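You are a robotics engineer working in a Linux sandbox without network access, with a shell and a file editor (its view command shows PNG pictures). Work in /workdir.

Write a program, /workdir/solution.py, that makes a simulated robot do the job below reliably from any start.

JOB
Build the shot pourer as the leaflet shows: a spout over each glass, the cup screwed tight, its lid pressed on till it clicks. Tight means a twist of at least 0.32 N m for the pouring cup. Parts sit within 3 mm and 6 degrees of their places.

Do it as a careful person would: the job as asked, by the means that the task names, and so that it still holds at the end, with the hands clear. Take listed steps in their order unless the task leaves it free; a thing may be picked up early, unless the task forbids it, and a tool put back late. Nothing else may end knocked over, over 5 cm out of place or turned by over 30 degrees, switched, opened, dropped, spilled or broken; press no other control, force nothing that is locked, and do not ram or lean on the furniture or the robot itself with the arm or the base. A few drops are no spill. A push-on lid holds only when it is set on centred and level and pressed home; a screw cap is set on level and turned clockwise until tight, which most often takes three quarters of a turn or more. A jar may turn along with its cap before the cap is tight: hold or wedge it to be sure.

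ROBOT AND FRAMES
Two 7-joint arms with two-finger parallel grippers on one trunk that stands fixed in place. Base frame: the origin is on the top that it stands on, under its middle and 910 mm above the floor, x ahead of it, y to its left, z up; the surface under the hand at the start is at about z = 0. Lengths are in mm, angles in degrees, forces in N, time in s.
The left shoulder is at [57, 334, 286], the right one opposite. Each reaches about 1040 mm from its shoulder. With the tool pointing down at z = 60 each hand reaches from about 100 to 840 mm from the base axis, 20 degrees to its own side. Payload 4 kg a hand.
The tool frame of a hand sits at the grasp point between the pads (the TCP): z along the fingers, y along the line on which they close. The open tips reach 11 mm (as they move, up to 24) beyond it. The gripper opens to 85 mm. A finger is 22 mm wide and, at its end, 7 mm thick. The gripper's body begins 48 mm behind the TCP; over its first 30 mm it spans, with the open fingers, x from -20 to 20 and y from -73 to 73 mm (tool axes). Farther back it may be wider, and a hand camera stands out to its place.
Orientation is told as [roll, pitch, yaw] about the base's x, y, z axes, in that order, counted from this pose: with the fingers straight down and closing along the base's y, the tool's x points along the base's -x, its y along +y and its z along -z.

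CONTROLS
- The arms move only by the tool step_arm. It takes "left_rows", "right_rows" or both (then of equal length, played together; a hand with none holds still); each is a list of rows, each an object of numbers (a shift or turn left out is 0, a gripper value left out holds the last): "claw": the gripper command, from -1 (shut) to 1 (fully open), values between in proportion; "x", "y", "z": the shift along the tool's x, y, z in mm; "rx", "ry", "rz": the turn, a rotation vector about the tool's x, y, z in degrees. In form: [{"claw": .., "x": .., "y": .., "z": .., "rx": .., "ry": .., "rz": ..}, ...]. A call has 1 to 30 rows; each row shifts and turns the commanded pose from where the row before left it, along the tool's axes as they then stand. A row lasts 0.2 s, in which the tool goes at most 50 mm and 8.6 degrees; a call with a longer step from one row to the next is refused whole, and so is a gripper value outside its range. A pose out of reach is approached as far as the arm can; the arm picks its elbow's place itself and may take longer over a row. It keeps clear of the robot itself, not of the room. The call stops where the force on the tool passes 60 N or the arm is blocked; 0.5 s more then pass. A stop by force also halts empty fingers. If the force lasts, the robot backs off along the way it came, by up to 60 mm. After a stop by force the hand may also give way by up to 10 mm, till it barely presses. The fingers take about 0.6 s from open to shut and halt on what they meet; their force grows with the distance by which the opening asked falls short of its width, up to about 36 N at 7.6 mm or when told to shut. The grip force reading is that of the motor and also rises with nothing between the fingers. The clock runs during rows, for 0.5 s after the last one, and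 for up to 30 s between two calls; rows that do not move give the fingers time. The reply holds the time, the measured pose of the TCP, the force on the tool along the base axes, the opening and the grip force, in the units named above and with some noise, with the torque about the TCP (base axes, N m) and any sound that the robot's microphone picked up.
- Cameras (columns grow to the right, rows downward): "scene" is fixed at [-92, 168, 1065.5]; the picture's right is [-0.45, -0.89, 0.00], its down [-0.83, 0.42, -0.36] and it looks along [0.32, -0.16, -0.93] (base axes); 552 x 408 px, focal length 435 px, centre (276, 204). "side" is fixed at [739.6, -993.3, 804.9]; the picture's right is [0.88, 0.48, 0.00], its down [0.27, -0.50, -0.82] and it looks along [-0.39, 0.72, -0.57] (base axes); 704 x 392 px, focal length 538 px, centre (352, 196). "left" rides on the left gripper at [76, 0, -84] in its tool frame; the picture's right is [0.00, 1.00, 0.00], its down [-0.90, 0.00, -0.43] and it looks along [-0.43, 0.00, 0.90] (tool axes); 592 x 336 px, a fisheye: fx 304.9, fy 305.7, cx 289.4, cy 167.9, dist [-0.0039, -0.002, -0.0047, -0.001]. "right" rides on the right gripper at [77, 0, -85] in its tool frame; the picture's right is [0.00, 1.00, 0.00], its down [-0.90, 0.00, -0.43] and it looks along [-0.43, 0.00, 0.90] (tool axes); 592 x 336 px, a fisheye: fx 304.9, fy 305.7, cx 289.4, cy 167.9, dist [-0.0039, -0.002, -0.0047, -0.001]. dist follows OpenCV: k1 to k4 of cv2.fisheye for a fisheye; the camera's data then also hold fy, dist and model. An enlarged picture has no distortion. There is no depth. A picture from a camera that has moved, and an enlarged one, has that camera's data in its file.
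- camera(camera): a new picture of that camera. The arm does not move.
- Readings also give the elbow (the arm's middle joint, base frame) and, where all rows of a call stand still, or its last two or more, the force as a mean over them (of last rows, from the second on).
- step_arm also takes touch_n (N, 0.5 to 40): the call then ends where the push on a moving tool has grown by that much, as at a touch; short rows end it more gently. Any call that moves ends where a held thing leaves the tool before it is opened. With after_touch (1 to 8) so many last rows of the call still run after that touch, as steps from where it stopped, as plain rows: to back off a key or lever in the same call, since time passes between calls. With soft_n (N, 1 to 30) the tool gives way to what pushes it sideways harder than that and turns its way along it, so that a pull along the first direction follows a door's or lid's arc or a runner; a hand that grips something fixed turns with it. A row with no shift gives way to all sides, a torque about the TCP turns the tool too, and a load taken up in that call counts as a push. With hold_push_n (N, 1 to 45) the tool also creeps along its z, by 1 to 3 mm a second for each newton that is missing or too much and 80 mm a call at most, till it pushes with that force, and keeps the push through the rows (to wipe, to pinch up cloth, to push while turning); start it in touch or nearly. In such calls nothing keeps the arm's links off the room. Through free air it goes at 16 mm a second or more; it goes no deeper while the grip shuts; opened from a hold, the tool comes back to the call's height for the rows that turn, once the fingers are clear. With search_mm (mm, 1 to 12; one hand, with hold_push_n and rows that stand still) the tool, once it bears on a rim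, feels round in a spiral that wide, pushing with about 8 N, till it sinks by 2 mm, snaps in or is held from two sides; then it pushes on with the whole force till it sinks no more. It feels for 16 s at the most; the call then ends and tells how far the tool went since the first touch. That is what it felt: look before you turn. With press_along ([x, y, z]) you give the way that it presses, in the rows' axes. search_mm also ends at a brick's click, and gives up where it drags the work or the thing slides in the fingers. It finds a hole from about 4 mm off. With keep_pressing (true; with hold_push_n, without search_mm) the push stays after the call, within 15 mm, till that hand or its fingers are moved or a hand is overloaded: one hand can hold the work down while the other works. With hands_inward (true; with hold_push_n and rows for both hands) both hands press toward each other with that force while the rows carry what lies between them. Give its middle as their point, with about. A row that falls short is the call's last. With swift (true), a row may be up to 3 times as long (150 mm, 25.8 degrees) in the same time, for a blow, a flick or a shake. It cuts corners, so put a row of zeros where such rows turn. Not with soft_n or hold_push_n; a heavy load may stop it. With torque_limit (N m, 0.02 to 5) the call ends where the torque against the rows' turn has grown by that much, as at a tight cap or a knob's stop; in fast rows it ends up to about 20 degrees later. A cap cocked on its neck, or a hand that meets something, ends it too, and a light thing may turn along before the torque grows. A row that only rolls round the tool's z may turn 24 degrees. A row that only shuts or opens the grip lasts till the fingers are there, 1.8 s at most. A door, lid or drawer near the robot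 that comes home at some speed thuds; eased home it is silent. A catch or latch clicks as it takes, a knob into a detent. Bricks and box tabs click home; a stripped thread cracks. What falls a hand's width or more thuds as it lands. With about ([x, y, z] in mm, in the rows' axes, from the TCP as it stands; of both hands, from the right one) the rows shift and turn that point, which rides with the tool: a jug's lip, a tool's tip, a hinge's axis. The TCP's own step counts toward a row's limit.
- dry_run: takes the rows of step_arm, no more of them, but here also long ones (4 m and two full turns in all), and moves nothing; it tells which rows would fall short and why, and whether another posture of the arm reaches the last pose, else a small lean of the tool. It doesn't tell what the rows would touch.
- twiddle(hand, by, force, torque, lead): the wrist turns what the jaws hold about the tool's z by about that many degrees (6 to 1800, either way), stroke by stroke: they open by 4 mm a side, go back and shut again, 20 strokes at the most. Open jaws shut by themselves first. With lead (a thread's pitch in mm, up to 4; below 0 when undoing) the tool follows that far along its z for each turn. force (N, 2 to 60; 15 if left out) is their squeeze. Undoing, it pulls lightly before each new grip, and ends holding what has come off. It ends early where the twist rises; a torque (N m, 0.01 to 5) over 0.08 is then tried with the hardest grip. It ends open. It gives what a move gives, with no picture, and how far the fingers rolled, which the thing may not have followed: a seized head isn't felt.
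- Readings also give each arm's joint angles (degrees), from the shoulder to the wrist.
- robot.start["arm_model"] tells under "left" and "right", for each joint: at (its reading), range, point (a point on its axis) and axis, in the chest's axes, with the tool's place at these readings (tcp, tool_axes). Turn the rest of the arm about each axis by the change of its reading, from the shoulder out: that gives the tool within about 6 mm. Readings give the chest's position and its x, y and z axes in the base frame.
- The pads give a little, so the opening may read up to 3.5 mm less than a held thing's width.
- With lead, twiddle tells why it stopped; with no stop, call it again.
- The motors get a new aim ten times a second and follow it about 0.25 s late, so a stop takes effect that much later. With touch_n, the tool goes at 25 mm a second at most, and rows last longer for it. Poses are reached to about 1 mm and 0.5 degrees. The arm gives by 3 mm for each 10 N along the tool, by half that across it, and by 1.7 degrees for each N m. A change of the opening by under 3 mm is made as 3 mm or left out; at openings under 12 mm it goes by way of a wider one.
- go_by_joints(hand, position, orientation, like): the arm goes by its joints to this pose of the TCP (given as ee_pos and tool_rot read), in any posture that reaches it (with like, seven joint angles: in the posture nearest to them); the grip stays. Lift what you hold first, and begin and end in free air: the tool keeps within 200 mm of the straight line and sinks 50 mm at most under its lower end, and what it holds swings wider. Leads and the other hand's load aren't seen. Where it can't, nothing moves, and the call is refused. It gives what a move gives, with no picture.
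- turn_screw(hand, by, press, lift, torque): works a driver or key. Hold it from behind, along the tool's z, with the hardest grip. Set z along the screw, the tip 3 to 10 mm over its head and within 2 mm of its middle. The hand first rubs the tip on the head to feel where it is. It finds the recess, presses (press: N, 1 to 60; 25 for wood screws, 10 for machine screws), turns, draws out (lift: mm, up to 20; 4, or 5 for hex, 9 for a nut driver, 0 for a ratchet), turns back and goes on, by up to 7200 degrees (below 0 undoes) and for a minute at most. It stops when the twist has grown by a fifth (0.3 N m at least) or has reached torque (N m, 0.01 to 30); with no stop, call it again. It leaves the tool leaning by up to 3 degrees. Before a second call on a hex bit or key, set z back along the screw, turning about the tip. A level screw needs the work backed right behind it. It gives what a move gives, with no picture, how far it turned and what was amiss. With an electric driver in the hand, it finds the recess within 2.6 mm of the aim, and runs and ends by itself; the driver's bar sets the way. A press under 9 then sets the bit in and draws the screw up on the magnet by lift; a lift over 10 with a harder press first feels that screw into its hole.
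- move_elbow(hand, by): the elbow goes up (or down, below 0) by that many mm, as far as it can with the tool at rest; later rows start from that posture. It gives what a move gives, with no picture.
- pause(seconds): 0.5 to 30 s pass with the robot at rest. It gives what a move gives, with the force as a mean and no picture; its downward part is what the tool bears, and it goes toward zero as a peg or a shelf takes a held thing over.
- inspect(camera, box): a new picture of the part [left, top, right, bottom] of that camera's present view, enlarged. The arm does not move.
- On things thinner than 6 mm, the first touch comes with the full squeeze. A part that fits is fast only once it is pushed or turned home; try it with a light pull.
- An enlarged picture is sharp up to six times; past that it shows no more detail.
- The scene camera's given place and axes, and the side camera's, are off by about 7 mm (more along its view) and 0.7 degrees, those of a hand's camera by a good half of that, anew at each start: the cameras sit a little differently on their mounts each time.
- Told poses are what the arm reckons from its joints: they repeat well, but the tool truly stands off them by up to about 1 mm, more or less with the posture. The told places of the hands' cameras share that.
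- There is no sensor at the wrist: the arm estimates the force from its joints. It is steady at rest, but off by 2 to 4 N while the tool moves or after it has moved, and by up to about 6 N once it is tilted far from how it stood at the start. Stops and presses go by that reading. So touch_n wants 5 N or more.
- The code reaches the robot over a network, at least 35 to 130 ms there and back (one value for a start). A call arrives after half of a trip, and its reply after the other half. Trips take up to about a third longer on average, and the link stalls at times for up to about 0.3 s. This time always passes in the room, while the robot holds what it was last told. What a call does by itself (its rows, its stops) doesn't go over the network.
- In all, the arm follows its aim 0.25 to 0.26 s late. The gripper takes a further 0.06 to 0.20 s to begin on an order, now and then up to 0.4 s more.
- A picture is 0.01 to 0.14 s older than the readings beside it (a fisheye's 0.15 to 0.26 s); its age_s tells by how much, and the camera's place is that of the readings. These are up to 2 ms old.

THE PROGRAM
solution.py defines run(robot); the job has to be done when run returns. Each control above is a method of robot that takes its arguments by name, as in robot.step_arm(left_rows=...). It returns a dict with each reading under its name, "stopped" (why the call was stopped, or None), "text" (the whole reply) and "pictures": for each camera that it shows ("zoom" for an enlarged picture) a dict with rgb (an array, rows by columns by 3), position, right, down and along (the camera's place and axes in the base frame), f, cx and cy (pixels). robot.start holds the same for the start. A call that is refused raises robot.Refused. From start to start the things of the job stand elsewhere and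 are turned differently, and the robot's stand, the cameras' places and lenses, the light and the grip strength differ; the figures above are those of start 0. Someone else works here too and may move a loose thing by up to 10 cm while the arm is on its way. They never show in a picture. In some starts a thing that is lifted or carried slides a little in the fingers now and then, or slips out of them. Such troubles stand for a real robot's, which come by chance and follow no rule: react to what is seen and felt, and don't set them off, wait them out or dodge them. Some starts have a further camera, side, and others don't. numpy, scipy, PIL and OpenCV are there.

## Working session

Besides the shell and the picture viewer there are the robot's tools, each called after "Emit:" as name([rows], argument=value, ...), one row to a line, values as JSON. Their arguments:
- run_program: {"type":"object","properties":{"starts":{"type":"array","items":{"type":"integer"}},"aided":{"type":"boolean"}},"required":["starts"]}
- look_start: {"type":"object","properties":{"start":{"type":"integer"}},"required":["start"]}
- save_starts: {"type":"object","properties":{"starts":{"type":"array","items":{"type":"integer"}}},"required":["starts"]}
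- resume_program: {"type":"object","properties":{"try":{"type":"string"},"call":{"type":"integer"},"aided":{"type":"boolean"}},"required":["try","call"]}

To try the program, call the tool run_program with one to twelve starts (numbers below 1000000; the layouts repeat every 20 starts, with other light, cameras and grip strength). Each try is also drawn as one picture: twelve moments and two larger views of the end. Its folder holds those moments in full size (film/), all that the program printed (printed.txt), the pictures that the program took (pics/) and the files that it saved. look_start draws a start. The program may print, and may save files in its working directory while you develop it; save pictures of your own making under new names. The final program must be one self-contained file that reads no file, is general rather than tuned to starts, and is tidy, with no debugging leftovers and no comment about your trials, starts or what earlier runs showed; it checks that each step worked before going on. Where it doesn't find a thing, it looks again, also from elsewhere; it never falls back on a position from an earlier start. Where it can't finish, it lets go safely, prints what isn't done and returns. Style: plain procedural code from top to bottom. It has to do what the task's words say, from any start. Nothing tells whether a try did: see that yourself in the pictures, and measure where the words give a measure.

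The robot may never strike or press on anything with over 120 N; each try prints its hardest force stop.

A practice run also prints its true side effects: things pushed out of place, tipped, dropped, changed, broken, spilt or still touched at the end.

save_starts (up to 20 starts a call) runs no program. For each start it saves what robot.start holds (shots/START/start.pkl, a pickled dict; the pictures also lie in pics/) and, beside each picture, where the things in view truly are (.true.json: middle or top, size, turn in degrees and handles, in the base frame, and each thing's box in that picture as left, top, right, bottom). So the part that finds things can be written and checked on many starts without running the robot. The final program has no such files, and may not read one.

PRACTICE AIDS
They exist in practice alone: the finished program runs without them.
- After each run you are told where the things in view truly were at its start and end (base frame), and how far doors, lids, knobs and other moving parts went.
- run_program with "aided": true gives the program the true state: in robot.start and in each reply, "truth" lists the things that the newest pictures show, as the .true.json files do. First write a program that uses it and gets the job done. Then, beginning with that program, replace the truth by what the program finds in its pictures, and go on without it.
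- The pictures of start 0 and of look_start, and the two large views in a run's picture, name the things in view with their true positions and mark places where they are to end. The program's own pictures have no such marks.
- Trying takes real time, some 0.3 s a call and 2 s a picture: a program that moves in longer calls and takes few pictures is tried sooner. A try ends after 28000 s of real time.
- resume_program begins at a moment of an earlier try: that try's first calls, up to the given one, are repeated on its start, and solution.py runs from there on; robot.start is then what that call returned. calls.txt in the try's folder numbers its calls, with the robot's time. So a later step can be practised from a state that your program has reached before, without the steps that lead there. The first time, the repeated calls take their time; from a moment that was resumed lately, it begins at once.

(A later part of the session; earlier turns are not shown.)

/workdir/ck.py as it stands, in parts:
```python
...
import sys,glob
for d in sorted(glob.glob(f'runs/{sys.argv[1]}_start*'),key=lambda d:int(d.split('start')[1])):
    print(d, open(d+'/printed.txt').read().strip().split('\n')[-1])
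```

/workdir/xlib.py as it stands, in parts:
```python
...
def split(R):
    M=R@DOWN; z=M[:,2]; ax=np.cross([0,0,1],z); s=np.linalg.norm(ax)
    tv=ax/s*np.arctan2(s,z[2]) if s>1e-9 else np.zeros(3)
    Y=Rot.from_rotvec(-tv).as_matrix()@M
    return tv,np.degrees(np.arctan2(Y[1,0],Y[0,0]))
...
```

Emit:
run_program(starts=[206,208,209,212,213,216,218,219,223,227,231,237])

```text
start 206: the program ran to its end; ended at 1074 s after 680 calls; force stops 0; side effects: none; picture: runs/030_start206/film.png
truly, at the start (base frame, mm): marble base middle [339.0, 20.0, 29.0], turned -90.0 degrees; walnut column middle [311.0, 262.0, 47.0], turned -88.0 degrees; brass hub middle [334.0, 489.0, 30.0], turned -105.0 degrees; shot glass middle [76.0, 79.0, 28.0], turned 127.0 degrees; copper spout middle [173.0, -216.0, 19.0], turned 63.0 degrees; shot glass middle [257.0, 320.0, 37.0], turned -86.0 degrees; copper spout middle [147.0, -301.0, 15.0], turned -125.0 degrees; shot glass middle [342.0, 208.0, 37.0], turned -5.0 degrees; copper spout middle [253.0, -354.0, 19.0], turned 27.0 degrees; shot glass middle [454.0, 223.0, 37.0], turned -106.0 degrees; copper spout middle [162.0, -103.0, 15.0], turned 61.0 degrees; shot glass middle [466.0, 294.0, 37.0], turned 141.0 degrees; copper spout middle [335.0, -189.0, 19.0], turned 119.0 degrees; shot glass middle [453.0, 423.0, 37.0], turned 148.0 degrees; copper spout middle [556.0, -253.0, 19.0], turned -48.0 degrees; pouring cup middle [430.0, -201.0, 57.0], turned -177.0 degrees
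truly, at the end (base frame, mm): marble base middle [340.0, 20.0, 29.0], turned -90.0 degrees; walnut column middle [340.0, 20.0, 66.0], turned -90.0 degrees; brass hub middle [340.0, 21.0, 113.0], turned -90.0 degrees; shot glass middle [254.0, 70.0, 57.0], turned -173.0 degrees; copper spout middle [399.0, -13.0, 118.0], turned -29.0 degrees; shot glass middle [339.0, 119.0, 57.0], turned -145.0 degrees; copper spout middle [340.0, -47.0, 118.0], turned -90.0 degrees; shot glass middle [425.0, -28.0, 57.0], turned -66.0 degrees; copper spout middle [281.0, 54.0, 118.0], turned 150.0 degrees; shot glass middle [425.0, 70.0, 57.0], turned -1.0 degrees; copper spout middle [340.0, 89.0, 118.0], turned 90.0 degrees; shot glass middle [255.0, -28.0, 57.0], turned 21.0 degrees; copper spout middle [281.0, -13.0, 118.0], turned -149.0 degrees; shot glass middle [340.0, -78.0, 57.0], turned 164.0 degrees; copper spout middle [399.0, 55.0, 118.0], turned 30.0 degrees; pouring cup middle [340.0, 21.0, 176.0], turned 95.0 degrees
The shot pourer is built.

start 208: the program ran to its end; ended at 866 s after 567 calls; force stops 0; side effects: none; picture: runs/030_start208/film.png
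truly, at the start (base frame, mm): marble base middle [315.0, 65.0, 29.0], turned -5.0 degrees; walnut column middle [496.0, 348.0, 47.0], turned -10.0 degrees; brass hub middle [335.0, 517.0, 35.0], turned 143.0 degrees; shot glass middle [231.0, 386.0, 37.0], turned 21.0 degrees; copper spout middle [260.0, -160.0, 19.0], turned 154.0 degrees; shot glass middle [183.0, 240.0, 37.0], turned -179.0 degrees; copper spout middle [163.0, -191.0, 16.0], turned 135.0 degrees; shot glass middle [315.0, 329.0, 37.0], turned 64.0 degrees; copper spout middle [232.0, -292.0, 19.0], turned 82.0 degrees; shot glass middle [493.0, 412.0, 37.0], turned 136.0 degrees; copper spout middle [241.0, -229.0, 19.0], turned 167.0 degrees; shot glass middle [414.0, 253.0, 37.0], turned -90.0 degrees; copper spout middle [343.0, -256.0, 19.0], turned 109.0 degrees; shot glass middle [413.0, 341.0, 37.0], turned -27.0 degrees; copper spout middle [369.0, -367.0, 16.0], turned -55.0 degrees; pouring cup middle [450.0, -155.0, 57.0], turned -90.0 degrees
truly, at the end (base frame, mm): marble base middle [315.0, 65.0, 29.0], turned -5.0 degrees; walnut column middle [315.0, 65.0, 66.0], turned -7.0 degrees; brass hub middle [315.0, 66.0, 113.0], turned -65.0 degrees; shot glass middle [273.0, 156.0, 57.0], turned 137.0 degrees; copper spout middle [247.0, 71.0, 118.0], turned 176.0 degrees; shot glass middle [357.0, -22.0, 57.0], turned 41.0 degrees; copper spout middle [286.0, 127.0, 118.0], turned 115.0 degrees; shot glass middle [259.0, -16.0, 57.0], turned 58.0 degrees; copper spout middle [354.0, 121.0, 118.0], turned 55.0 degrees; shot glass middle [414.0, 58.0, 57.0], turned 72.0 degrees; copper spout middle [276.0, 10.0, 118.0], turned -125.0 degrees; shot glass middle [371.0, 147.0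, 57.0], turned -96.0 degrees; copper spout middle [383.0, 60.0, 118.0], turned -4.0 degrees; shot glass middle [217.0, 74.0, 57.0], turned 150.0 degrees; copper spout middle [344.0, 4.0, 118.0], turned -65.0 degrees; pouring cup middle [315.0, 66.0, 176.0], turned -20.0 degrees
The shot pourer is built.

start 209: the program ran to its end; ended at 818 s after 558 calls; force stops 0; side effects: none; picture: runs/030_start209/film.png
truly, at the start (base frame, mm): marble base middle [339.0, 70.0, 29.0], turned -90.0 degrees; walnut column middle [460.0, 340.0, 47.0], turned -104.0 degrees; brass hub middle [304.0, 445.0, 35.0], turned -90.0 degrees; shot glass middle [168.0, 206.0, 37.0], turned -17.0 degrees; copper spout middle [221.0, -138.0, 19.0], turned 19.0 degrees; shot glass middle [201.0, 413.0, 37.0], turned -179.0 degrees; copper spout middle [231.0, -328.0, 19.0], turned -179.0 degrees; shot glass middle [356.0, 246.0, 37.0], turned 100.0 degrees; copper spout middle [237.0, -246.0, 19.0], turned 159.0 degrees; shot glass middle [334.0, 329.0, 37.0], turned -90.0 degrees; copper spout middle [152.0, -195.0, 15.0], turned -10.0 degrees; shot glass middle [507.0, 470.0, 37.0], turned 165.0 degrees; copper spout middle [377.0, -209.0, 19.0], turned 139.0 degrees; shot glass middle [531.0, 331.0, 37.0], turned -43.0 degrees; copper spout middle [397.0, -126.0, 19.0], turned -114.0 degrees; pouring cup middle [502.0, -237.0, 57.0], turned 2.0 degrees
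truly, at the end (base frame, mm): marble base middle [339.0, 70.0, 29.0], turned -90.0 degrees; walnut column middle [340.0, 70.0, 66.0], turned -92.0 degrees; brass hub middle [340.0, 70.0, 113.0], turned -150.0 degrees; shot glass middle [255.0, 120.0, 57.0], turned 43.0 degrees; copper spout middle [341.0, 138.0, 118.0], turned 90.0 degrees; shot glass middle [341.0, 168.0, 57.0], turned -107.0 degrees; copper spout middle [399.0, 104.0, 118.0], turned 30.0 degrees; shot glass middle [255.0, 20.0, 57.0], turned 70.0 degrees; copper spout middle [281.0, 105.0, 118.0], turned 151.0 degrees; shot glass middle [340.0, -30.0, 57.0], turned 150.0 degrees; copper spout middle [281.0, 37.0, 118.0], turned -150.0 degrees; shot glass middle [426.0, 118.0, 57.0], turned -135.0 degrees; copper spout middle [398.0, 35.0, 118.0], turned -31.0 degrees; shot glass middle [425.0, 20.0, 57.0], turned 17.0 degrees; copper spout middle [339.0, 2.0, 118.0], turned -91.0 degrees; pouring cup middle [340.0, 70.0, 176.0], turned -148.0 degrees
The shot pourer is built.

start 212: the program ran to its end; ended at 988 s after 655 calls; force stops 0; side effects: none; picture: runs/030_start212/film.png
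truly, at the start (base frame, mm): marble base middle [340.0, -30.0, 29.0], turned -90.0 degrees; walnut column middle [472.0, 366.0, 47.0], turned 170.0 degrees; brass hub middle [345.0, 416.0, 35.0], turned -156.0 degrees; shot glass middle [208.0, 258.0, 37.0], turned 87.0 degrees; copper spout middle [238.0, -411.0, 19.0], turned 147.0 degrees; shot glass middle [190.0, 195.0, 37.0], turned -166.0 degrees; copper spout middle [196.0, -322.0, 19.0], turned -27.0 degrees; shot glass middle [334.0, 153.0, 37.0], turned -90.0 degrees; copper spout middle [171.0, -144.0, 16.0], turned 119.0 degrees; shot glass middle [334.0, 229.0, 37.0], turned -90.0 degrees; copper spout middle [192.0, -248.0, 19.0], turned 106.0 degrees; shot glass middle [414.0, 153.0, 37.0], turned -90.0 degrees; copper spout middle [340.0, -445.0, 19.0], turned -174.0 degrees; shot glass middle [476.0, 223.0, 37.0], turned -134.0 degrees; copper spout middle [358.0, -366.0, 19.0], turned -78.0 degrees; pouring cup middle [450.0, -255.0, 57.0], turned -90.0 degrees
truly, at the end (base frame, mm): marble base middle [340.0, -30.0, 29.0], turned -90.0 degrees; walnut column middle [339.0, -30.0, 66.0], turned -150.0 degrees; brass hub middle [340.0, -30.0, 113.0], turned 90.0 degrees; shot glass middle [338.0, -128.0, 57.0], turned -90.0 degrees; copper spout middle [281.0, -64.0, 118.0], turned -150.0 degrees; shot glass middle [338.0, 67.0, 57.0], turned -168.0 degrees; copper spout middle [399.0, -63.0, 118.0], turned -29.0 degrees; shot glass middle [423.0, -78.0, 57.0], turned 16.0 degrees; copper spout middle [399.0, 4.0, 118.0], turned 31.0 degrees; shot glass middle [255.0, 20.0, 57.0], turned 90.0 degrees; copper spout middle [340.0, 38.0, 118.0], turned 90.0 degrees; shot glass middle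 [424.0, 19.0, 57.0], turned 89.0 degrees; copper spout middle [340.0, -98.0, 118.0], turned -89.0 degrees; shot glass middle [254.0, -78.0, 57.0], turned 48.0 degrees; copper spout middle [281.0, 4.0, 118.0], turned 151.0 degrees; pouring cup middle [340.0, -30.0, 176.0], turned -152.0 degrees
Trouble with the spout: the fingers did not close on it
The shot pourer is built.

start 213: the program ran to its end; ended at 904 s after 602 calls; force stops 0; side effects: none; picture: runs/030_start213/film.png
truly, at the start (base frame, mm): marble base middle [339.0, 70.0, 29.0], turned -90.0 degrees; walnut column middle [456.0, 438.0, 47.0], turned 171.0 degrees; brass hub middle [371.0, 541.0, 30.0], turned -89.0 degrees; shot glass middle [208.0, 401.0, 37.0], turned -93.0 degrees; copper spout middle [145.0, 61.0, 16.0], turned 163.0 degrees; shot glass middle [257.0, 288.0, 37.0], turned 82.0 degrees; copper spout middle [162.0, -282.0, 16.0], turned 171.0 degrees; shot glass middle [425.0, 240.0, 37.0], turned -105.0 degrees; copper spout middle [182.0, -114.0, 19.0], turned 97.0 degrees; shot glass middle [308.0, 400.0, 37.0], turned -46.0 degrees; copper spout middle [285.0, -272.0, 19.0], turned -119.0 degrees; shot glass middle [382.0, 395.0, 37.0], turned -171.0 degrees; copper spout middle [444.0, -259.0, 19.0], turned -10.0 degrees; shot glass middle [528.0, 382.0, 37.0], turned -46.0 degrees; copper spout middle [491.0, -360.0, 16.0], turned -107.0 degrees; pouring cup middle [450.0, -155.0, 57.0], turned -90.0 degrees
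truly, at the end (base frame, mm): marble base middle [339.0, 70.0, 29.0], turned -90.0 degrees; walnut column middle [340.0, 70.0, 66.0], turned -152.0 degrees; brass hub middle [340.0, 70.0, 113.0], turned -150.0 degrees; shot glass middle [339.0, 169.0, 57.0], turned -17.0 degrees; copper spout middle [399.0, 104.0, 118.0], turned 30.0 degrees; shot glass middle [254.0, 120.0, 57.0], turned 143.0 degrees; copper spout middle [281.0, 105.0, 118.0], turned 151.0 degrees; shot glass middle [425.0, 21.0, 57.0], turned 0.0 degrees; copper spout middle [341.0, 139.0, 118.0], turned 89.0 degrees; shot glass middle [340.0, -28.0, 57.0], turned -31.0 degrees; copper spout middle [280.0, 37.0, 118.0], turned -150.0 degrees; shot glass middle [255.0, 21.0, 57.0], turned 9.0 degrees; copper spout middle [398.0, 36.0, 118.0], turned -30.0 degrees; shot glass middle [424.0, 120.0, 57.0], turned 11.0 degrees; copper spout middle [339.0, 2.0, 118.0], turned -91.0 degrees; pouring cup middle [340.0, 70.0, 176.0], turned -46.0 degrees
The shot pourer is built.

start 216: the program ran to its end; ended at 892 s after 612 calls; force stops 0; side effects: none; picture: runs/030_start216/film.png
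truly, at the start (base frame, mm): marble base middle [339.0, 70.0, 29.0], turned -90.0 degrees; walnut column middle [465.0, 373.0, 47.0], turned 26.0 degrees; brass hub middle [355.0, 534.0, 31.0], turned -77.0 degrees; shot glass middle [241.0, 301.0, 37.0], turned -113.0 degrees; copper spout middle [142.0, -36.0, 10.0], turned 84.0 degrees; shot glass middle [101.0, 164.0, 28.0], turned -12.0 degrees; copper spout middle [146.0, 62.0, 15.0], turned -135.0 degrees; shot glass middle [319.0, 313.0, 37.0], turned -38.0 degrees; copper spout middle [146.0, -264.0, 16.0], turned -172.0 degrees; shot glass middle [364.0, 397.0, 37.0], turned -97.0 degrees; copper spout middle [188.0, -178.0, 19.0], turned -60.0 degrees; shot glass middle [415.0, 253.0, 37.0], turned -90.0 degrees; copper spout middle [542.0, -228.0, 19.0], turned 57.0 degrees; shot glass middle [548.0, 330.0, 37.0], turned 16.0 degrees; copper spout middle [416.0, -358.0, 16.0], turned -75.0 degrees; pouring cup middle [449.0, -155.0, 57.0], turned -90.0 degrees
truly, at the end (base frame, mm): marble base middle [340.0, 70.0, 29.0], turned -90.0 degrees; walnut column middle [339.0, 70.0, 66.0], turned 28.0 degrees; brass hub middle [339.0, 70.0, 113.0], turned -90.0 degrees; shot glass middle [256.0, 119.0, 57.0], turned -56.0 degrees; copper spout middle [340.0, 138.0, 118.0], turned 90.0 degrees; shot glass middle [341.0, 168.0, 57.0], turned -72.0 degrees; copper spout middle [281.0, 104.0, 118.0], turned 151.0 degrees; shot glass middle [339.0, -29.0, 57.0], turned -134.0 degrees; copper spout middle [399.0, 104.0, 118.0], turned 30.0 degrees; shot glass middle [426.0, 118.0, 57.0], turned 32.0 degrees; copper spout middle [339.0, 2.0, 118.0], turned -90.0 degrees; shot glass middle [255.0, 20.0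, 57.0], turned -134.0 degrees; copper spout middle [280.0, 36.0, 118.0], turned -149.0 degrees; shot glass middle [425.0, 19.0, 57.0], turned 74.0 degrees; copper spout middle [399.0, 36.0, 118.0], turned -29.0 degrees; pouring cup middle [339.0, 70.0, 176.0], turned -104.0 degrees
The shot pourer is built.

start 218: the program ran to its end; ended at 995 s after 668 calls; force stops 0; side effects: none; picture: runs/030_start218/film.png
truly, at the start (base frame, mm): marble base middle [339.0, 70.0, 29.0], turned -90.0 degrees; walnut column middle [539.0, 313.0, 47.0], turned -161.0 degrees; brass hub middle [324.0, 445.0, 35.0], turned -179.0 degrees; shot glass middle [230.0, 238.0, 37.0], turned 158.0 degrees; copper spout middle [205.0, -324.0, 19.0], turned -128.0 degrees; shot glass middle [106.0, 182.0, 28.0], turned -18.0 degrees; copper spout middle [262.0, -213.0, 19.0], turned -81.0 degrees; shot glass middle [491.0, 418.0, 37.0], turned 95.0 degrees; copper spout middle [145.0, 108.0, 16.0], turned 163.0 degrees; shot glass middle [332.0, 290.0, 37.0], turned 174.0 degrees; copper spout middle [151.0, -241.0, 16.0], turned 156.0 degrees; shot glass middle [437.0, 251.0, 37.0], turned 166.0 degrees; copper spout middle [331.0, -215.0, 19.0], turned -59.0 degrees; shot glass middle [439.0, 350.0, 37.0], turned -128.0 degrees; copper spout middle [466.0, -301.0, 19.0], turned -98.0 degrees; pouring cup middle [449.0, -155.0, 57.0], turned -90.0 degrees
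truly, at the end (base frame, mm): marble base middle [339.0, 70.0, 29.0], turned -90.0 degrees; walnut column middle [340.0, 70.0, 66.0], turned -30.0 degrees; brass hub middle [340.0, 71.0, 113.0], turned 150.0 degrees; shot glass middle [341.0, 169.0, 57.0], turned 97.0 degrees; copper spout middle [340.0, 139.0, 118.0], turned 90.0 degrees; shot glass middle [255.0, 120.0, 57.0], turned 71.0 degrees; copper spout middle [398.0, 105.0, 118.0], turned 31.0 degrees; shot glass middle [340.0, -29.0, 57.0], turned 125.0 degrees; copper spout middle [399.0, 38.0, 118.0], turned -30.0 degrees; shot glass middle [254.0, 21.0, 57.0], turned -4.0 degrees; copper spout middle [282.0, 36.0, 118.0], turned -149.0 degrees; shot glass middle [425.0, 20.0, 57.0], turned -85.0 degrees; copper spout middle [340.0, 3.0, 118.0], turned -90.0 degrees; shot glass middle [426.0, 119.0, 57.0], turned -68.0 degrees; copper spout middle [281.0, 104.0, 118.0], turned 150.0 degrees; pouring cup middle [340.0, 71.0, 176.0], turned 2.0 degrees
Trouble with the spout: the left hand did not get where it was sent (stopped in row 4 (left hand): the held thing left the tool; the commanded pose is now the measured one)
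Trouble with the cup: the right hand did not get where it was sent (stopped in row 4 (right hand): the held thing left the tool; the commanded pose is now the measured one)
Trouble with the cup: the right hand did not get where it was sent (stopped in row 3 (right hand): the held thing left the tool; the commanded pose is now the measured one)
The shot pourer is built.

start 219: the program ran to its end; ended at 842 s after 552 calls; force stops 0; side effects: none; picture: runs/030_start219/film.png
truly, at the start (base frame, mm): marble base middle [339.0, 70.0, 29.0], turned -90.0 degrees; walnut column middle [486.0, 231.0, 47.0], turned 65.0 degrees; brass hub middle [324.0, 504.0, 35.0], turned 41.0 degrees; shot glass middle [170.0, 44.0, 37.0], turned 158.0 degrees; copper spout middle [142.0, -233.0, 15.0], turned -172.0 degrees; shot glass middle [47.0, 163.0, 28.0], turned -41.0 degrees; copper spout middle [152.0, -86.0, 15.0], turned -118.0 degrees; shot glass middle [513.0, 381.0, 37.0], turned -143.0 degrees; copper spout middle [236.0, -114.0, 19.0], turned -122.0 degrees; shot glass middle [320.0, 371.0, 37.0], turned 17.0 degrees; copper spout middle [269.0, -317.0, 19.0], turned 102.0 degrees; shot glass middle [318.0, 237.0, 37.0], turned -85.0 degrees; copper spout middle [314.0, -207.0, 19.0], turned 144.0 degrees; shot glass middle [483.0, 314.0, 37.0], turned 92.0 degrees; copper spout middle [380.0, -376.0, 16.0], turned -106.0 degrees; pouring cup middle [450.0, -155.0, 57.0], turned -90.0 degrees
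truly, at the end (base frame, mm): marble base middle [339.0, 70.0, 29.0], turned -90.0 degrees; walnut column middle [339.0, 70.0, 66.0], turned 27.0 degrees; brass hub middle [339.0, 70.0, 113.0], turned 29.0 degrees; shot glass middle [425.0, 23.0, 57.0], turned -81.0 degrees; copper spout middle [340.0, 138.0, 118.0], turned 89.0 degrees; shot glass middle [254.0, 120.0, 57.0], turned 20.0 degrees; copper spout middle [399.0, 104.0, 118.0], turned 29.0 degrees; shot glass middle [424.0, 121.0, 57.0], turned -83.0 degrees; copper spout middle [280.0, 37.0, 118.0], turned -151.0 degrees; shot glass middle [340.0, 169.0, 57.0], turned -164.0 degrees; copper spout middle [281.0, 105.0, 118.0], turned 149.0 degrees; shot glass middle [341.0, -28.0, 57.0], turned 157.0 degrees; copper spout middle [398.0, 36.0, 118.0], turned -31.0 degrees; shot glass middle [255.0, 21.0, 57.0], turned 48.0 degrees; copper spout middle [338.0, 2.0, 118.0], turned -91.0 degrees; pouring cup middle [339.0, 70.0, 176.0], turned -1.0 degrees
The shot pourer is built.

start 223: the program ran to its end; ended at 1178 s after 756 calls; force stops 0; side effects: none; picture: runs/030_start223/film.png
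truly, at the start (base frame, mm): marble base middle [340.0, -30.0, 29.0], turned -90.0 degrees; walnut column middle [400.0, 387.0, 47.0], turned 75.0 degrees; brass hub middle [304.0, 345.0, 35.0], turned -90.0 degrees; shot glass middle [171.0, -51.0, 37.0], turned -116.0 degrees; copper spout middle [107.0, -169.0, 10.0], turned -107.0 degrees; shot glass middle [97.0, 191.0, 19.0], turned 104.0 degrees; copper spout middle [241.0, -227.0, 19.0], turned 1.0 degrees; shot glass middle [422.0, 222.0, 37.0], turned 139.0 degrees; copper spout middle [172.0, -335.0, 13.0], turned -20.0 degrees; shot glass middle [405.0, 311.0, 37.0], turned -86.0 degrees; copper spout middle [280.0, -443.0, 19.0], turned -85.0 degrees; shot glass middle [438.0, 150.0, 37.0], turned -90.0 degrees; copper spout middle [403.0, -453.0, 19.0], turned -41.0 degrees; shot glass middle [526.0, 290.0, 37.0], turned -140.0 degrees; copper spout middle [526.0, -385.0, 19.0], turned -51.0 degrees; pouring cup middle [450.0, -255.0, 57.0], turned -90.0 degrees
truly, at the end (base frame, mm): marble base middle [340.0, -30.0, 29.0], turned -90.0 degrees; walnut column middle [339.0, -30.0, 66.0], turned 148.0 degrees; brass hub middle [339.0, -30.0, 113.0], turned 90.0 degrees; shot glass middle [425.0, 18.0, 57.0], turned 88.0 degrees; copper spout middle [399.0, 3.0, 118.0], turned 31.0 degrees; shot glass middle [341.0, 68.0, 57.0], turned 60.0 degrees; copper spout middle [280.0, -64.0, 118.0], turned -150.0 degrees; shot glass middle [254.0, -80.0, 57.0], turned 17.0 degrees; copper spout middle [340.0, 38.0, 118.0], turned 90.0 degrees; shot glass middle [255.0, 19.0, 57.0], turned -160.0 degrees; copper spout middle [398.0, -65.0, 118.0], turned -30.0 degrees; shot glass middle [425.0,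 -81.0, 57.0], turned 179.0 degrees; copper spout middle [338.0, -98.0, 118.0], turned -90.0 degrees; shot glass middle [339.0, -130.0, 57.0], turned 39.0 degrees; copper spout middle [280.0, 4.0, 118.0], turned 151.0 degrees; pouring cup middle [339.0, -31.0, 176.0], turned -89.0 degrees
Trouble with the glass: the left hand has no way to its work
Trouble with the spout: the right hand did not get where it was sent (None)
Trouble with the cup: the right hand did not get where it was sent (stopped in row 6 (right hand): the held thing left the tool; the commanded pose is now the measured one)
The shot pourer is built.

start 227: the program ran to its end; ended at 1438 s after 898 calls; force stops 0; side effects: none; picture: runs/030_start227/film.png
truly, at the start (base frame, mm): marble base middle [331.0, -42.0, 29.0], turned 87.0 degrees; walnut column middle [346.0, 140.0, 47.0], turned 87.0 degrees; brass hub middle [341.0, 351.0, 35.0], turned 3.0 degrees; shot glass middle [230.0, 268.0, 37.0], turned 137.0 degrees; copper spout middle [145.0, -30.0, 7.0], turned 70.0 degrees; shot glass middle [97.0, 200.0, 19.0], turned -89.0 degrees; copper spout middle [200.0, -389.0, 19.0], turned 101.0 degrees; shot glass middle [427.0, 150.0, 37.0], turned -112.0 degrees; copper spout middle [258.0, -422.0, 19.0], turned 64.0 degrees; shot glass middle [334.0, 229.0, 37.0], turned -90.0 degrees; copper spout middle [145.0, -281.0, 7.0], turned 99.0 degrees; shot glass middle [520.0, 289.0, 37.0], turned 176.0 degrees; copper spout middle [347.0, -232.0, 19.0], turned -176.0 degrees; shot glass middle [467.0, 386.0, 37.0], turned 67.0 degrees; copper spout middle [332.0, -460.0, 16.0], turned -99.0 degrees; pouring cup middle [450.0, -255.0, 57.0], turned -90.0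 degrees
truly, at the end (base frame, mm): marble base middle [331.0, -42.0, 29.0], turned 87.0 degrees; walnut column middle [331.0, -42.0, 66.0], turned 86.0 degrees; brass hub middle [331.0, -41.0, 113.0], turned 26.0 degrees; shot glass middle [334.0, 56.0, 57.0], turned 134.0 degrees; copper spout middle [391.0, -11.0, 118.0], turned 27.0 degrees; shot glass middle [325.0, -138.0, 57.0], turned 15.0 degrees; copper spout middle [274.0, -4.0, 118.0], turned 147.0 degrees; shot glass middle [243.0, -87.0, 57.0], turned 65.0 degrees; copper spout middle [387.0, -79.0, 118.0], turned -34.0 degrees; shot glass middle [417.0, 3.0, 57.0], turned -33.0 degrees; copper spout middle [270.0, -72.0, 118.0], turned -153.0 degrees; shot glass middle [413.0, -94.0, 57.0], turned -83.0 degrees; copper spout middle [326.0, -109.0, 118.0], turned -94.0 degrees; shot glass middle [249.0, 11.0, 57.0], turned -110.0 degrees; copper spout middle [335.0, 26.0, 118.0], turned 87.0 degrees; pouring cup middle [330.0, -41.0, 176.0], turned -108.0 degrees
Trouble with the spout: it is out of reach
The shot pourer is built.

start 231: the program ran to its end; ended at 1085 s after 720 calls; force stops 0; side effects: none; picture: runs/030_start231/film.png
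truly, at the start (base frame, mm): marble base middle [339.0, -30.0, 29.0], turned -90.0 degrees; walnut column middle [497.0, 237.0, 47.0], turned -77.0 degrees; brass hub middle [304.0, 345.0, 35.0], turned -90.0 degrees; shot glass middle [254.0, 198.0, 37.0], turned 176.0 degrees; copper spout middle [162.0, -276.0, 16.0], turned 180.0 degrees; shot glass middle [101.0, 139.0, 19.0], turned 148.0 degrees; copper spout middle [177.0, -386.0, 19.0], turned -48.0 degrees; shot glass middle [352.0, 156.0, 37.0], turned -18.0 degrees; copper spout middle [288.0, -320.0, 19.0], turned 89.0 degrees; shot glass middle [473.0, 160.0, 37.0], turned 164.0 degrees; copper spout middle [158.0, -30.0, 16.0], turned 142.0 degrees; shot glass middle [433.0, 297.0, 37.0], turned 151.0 degrees; copper spout middle [484.0, -356.0, 19.0], turned 180.0 degrees; shot glass middle [414.0, 372.0, 37.0], turned 43.0 degrees; copper spout middle [375.0, -371.0, 19.0], turned 119.0 degrees; pouring cup middle [449.0, -255.0, 57.0], turned -90.0 degrees
truly, at the end (base frame, mm): marble base middle [340.0, -30.0, 29.0], turned -90.0 degrees; walnut column middle [339.0, -30.0, 66.0], turned 27.0 degrees; brass hub middle [339.0, -30.0, 113.0], turned -91.0 degrees; shot glass middle [341.0, 68.0, 57.0], turned 175.0 degrees; copper spout middle [340.0, 38.0, 118.0], turned 90.0 degrees; shot glass middle [340.0, -129.0, 57.0], turned -92.0 degrees; copper spout middle [280.0, -63.0, 118.0], turned -150.0 degrees; shot glass middle [426.0, 18.0, 57.0], turned 8.0 degrees; copper spout middle [398.0, -65.0, 118.0], turned -31.0 degrees; shot glass middle [254.0, -80.0, 57.0], turned -17.0 degrees; copper spout middle [399.0, 4.0, 118.0], turned 30.0 degrees; shot glass middle [254.0,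 19.0, 57.0], turned -30.0 degrees; copper spout middle [281.0, 5.0, 118.0], turned 150.0 degrees; shot glass middle [425.0, -81.0, 57.0], turned 133.0 degrees; copper spout middle [338.0, -98.0, 118.0], turned -91.0 degrees; pouring cup middle [339.0, -30.0, 176.0], turned 130.0 degrees
Trouble with the glass: the left hand has no way to its work
Trouble with the spout: the right hand did not get where it was sent (stopped in row 4 (right hand): the held thing left the tool; the commanded pose is now the measured one)
The shot pourer is built.

start 237: the program ran to its end; ended at 1029 s after 669 calls; force stops 0; side effects: none; picture: runs/030_start237/film.png
truly, at the start (base frame, mm): marble base middle [339.0, 20.0, 29.0], turned -90.0 degrees; walnut column middle [533.0, 362.0, 47.0], turned -135.0 degrees; brass hub middle [370.0, 489.0, 30.0], turned -24.0 degrees; shot glass middle [37.0, 137.0, 28.0], turned -2.0 degrees; copper spout middle [154.0, -83.0, 10.0], turned 89.0 degrees; shot glass middle [228.0, 336.0, 37.0], turned -165.0 degrees; copper spout middle [201.0, -376.0, 19.0], turned -118.0 degrees; shot glass middle [335.0, 203.0, 37.0], turned -90.0 degrees; copper spout middle [147.0, 44.0, 7.0], turned -88.0 degrees; shot glass middle [420.0, 312.0, 37.0], turned 138.0 degrees; copper spout middle [163.0, -177.0, 15.0], turned -62.0 degrees; shot glass middle [344.0, 355.0, 37.0], turned 4.0 degrees; copper spout middle [338.0, -211.0, 19.0], turned -32.0 degrees; shot glass middle [477.0, 242.0, 37.0], turned 173.0 degrees; copper spout middle [333.0, -420.0, 16.0], turned -128.0 degrees; pouring cup middle [449.0, -205.0, 57.0], turned -90.0 degrees
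truly, at the end (base frame, mm): marble base middle [339.0, 20.0, 29.0], turned -90.0 degrees; walnut column middle [340.0, 20.0, 66.0], turned -152.0 degrees; brass hub middle [340.0, 20.0, 113.0], turned -90.0 degrees; shot glass middle [255.0, 70.0, 57.0], turned 59.0 degrees; copper spout middle [340.0, 88.0, 118.0], turned 90.0 degrees; shot glass middle [340.0, 119.0, 57.0], turned -80.0 degrees; copper spout middle [281.0, -14.0, 118.0], turned -150.0 degrees; shot glass middle [426.0, 70.0, 57.0], turned 90.0 degrees; copper spout middle [281.0, 54.0, 118.0], turned 150.0 degrees; shot glass middle [255.0, -29.0, 57.0], turned -42.0 degrees; copper spout middle [398.0, 54.0, 118.0], turned 30.0 degrees; shot glass middle [340.0, -79.0, 57.0], turned -55.0 degrees; copper spout middle [339.0, -48.0, 118.0], turned -90.0 degrees; shot glass middle [425.0, -29.0, 57.0], turned -82.0 degrees; copper spout middle [398.0, -14.0, 118.0], turned -30.0 degrees; pouring cup middle [340.0, 20.0, 176.0], turned 1.0 degrees
Trouble with the glass: it is no longer where it was
The shot pourer is built.
```

```bash
cd /workdir && cat > endpics.py <<'E'
import sys,glob,numpy as np,cv2
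from PIL import Image
ims=[]
for d in sorted(glob.glob(f'runs/{sys.argv[1]}_start*'),key=lambda d:int(d.split('start')[1])):
    z=sorted(glob.glob(d+'/pics/*zoom*.png'),key=lambda f:int(f.split('/')[-1].split('_')[0]))[-1]
    e=sorted(glob.glob(d+'/film/*.png'))[-1]
    a=cv2.resize(np.array(Image.open(z).convert('RGB')),(230,230))
    b=np.array(Image.open(e).convert('RGB'));h,w=b.shape[:2]
    b=cv2.resize(b[int(.1*h):int(.65*h),int(.3*w):int(.72*w)],(230,230))
    im=np.ascontiguousarray(np.hstack([b,a]));cv2.putText(im,d.split('start')[1],(4,18),0,.6,(255,255,0),2);ims.append(im)
while len(ims)%3:ims.append(0*ims[0])
Image.fromarray(np.vstack([np.hstack(ims[i:i+3]) for i in range(0,len(ims),3)])).save('v/a.png')
E
python endpics.py 030; ls runs/030_start206/pics | tail -3
```

```text
731_zoom.png
732_zoom.json
732_zoom.png
```

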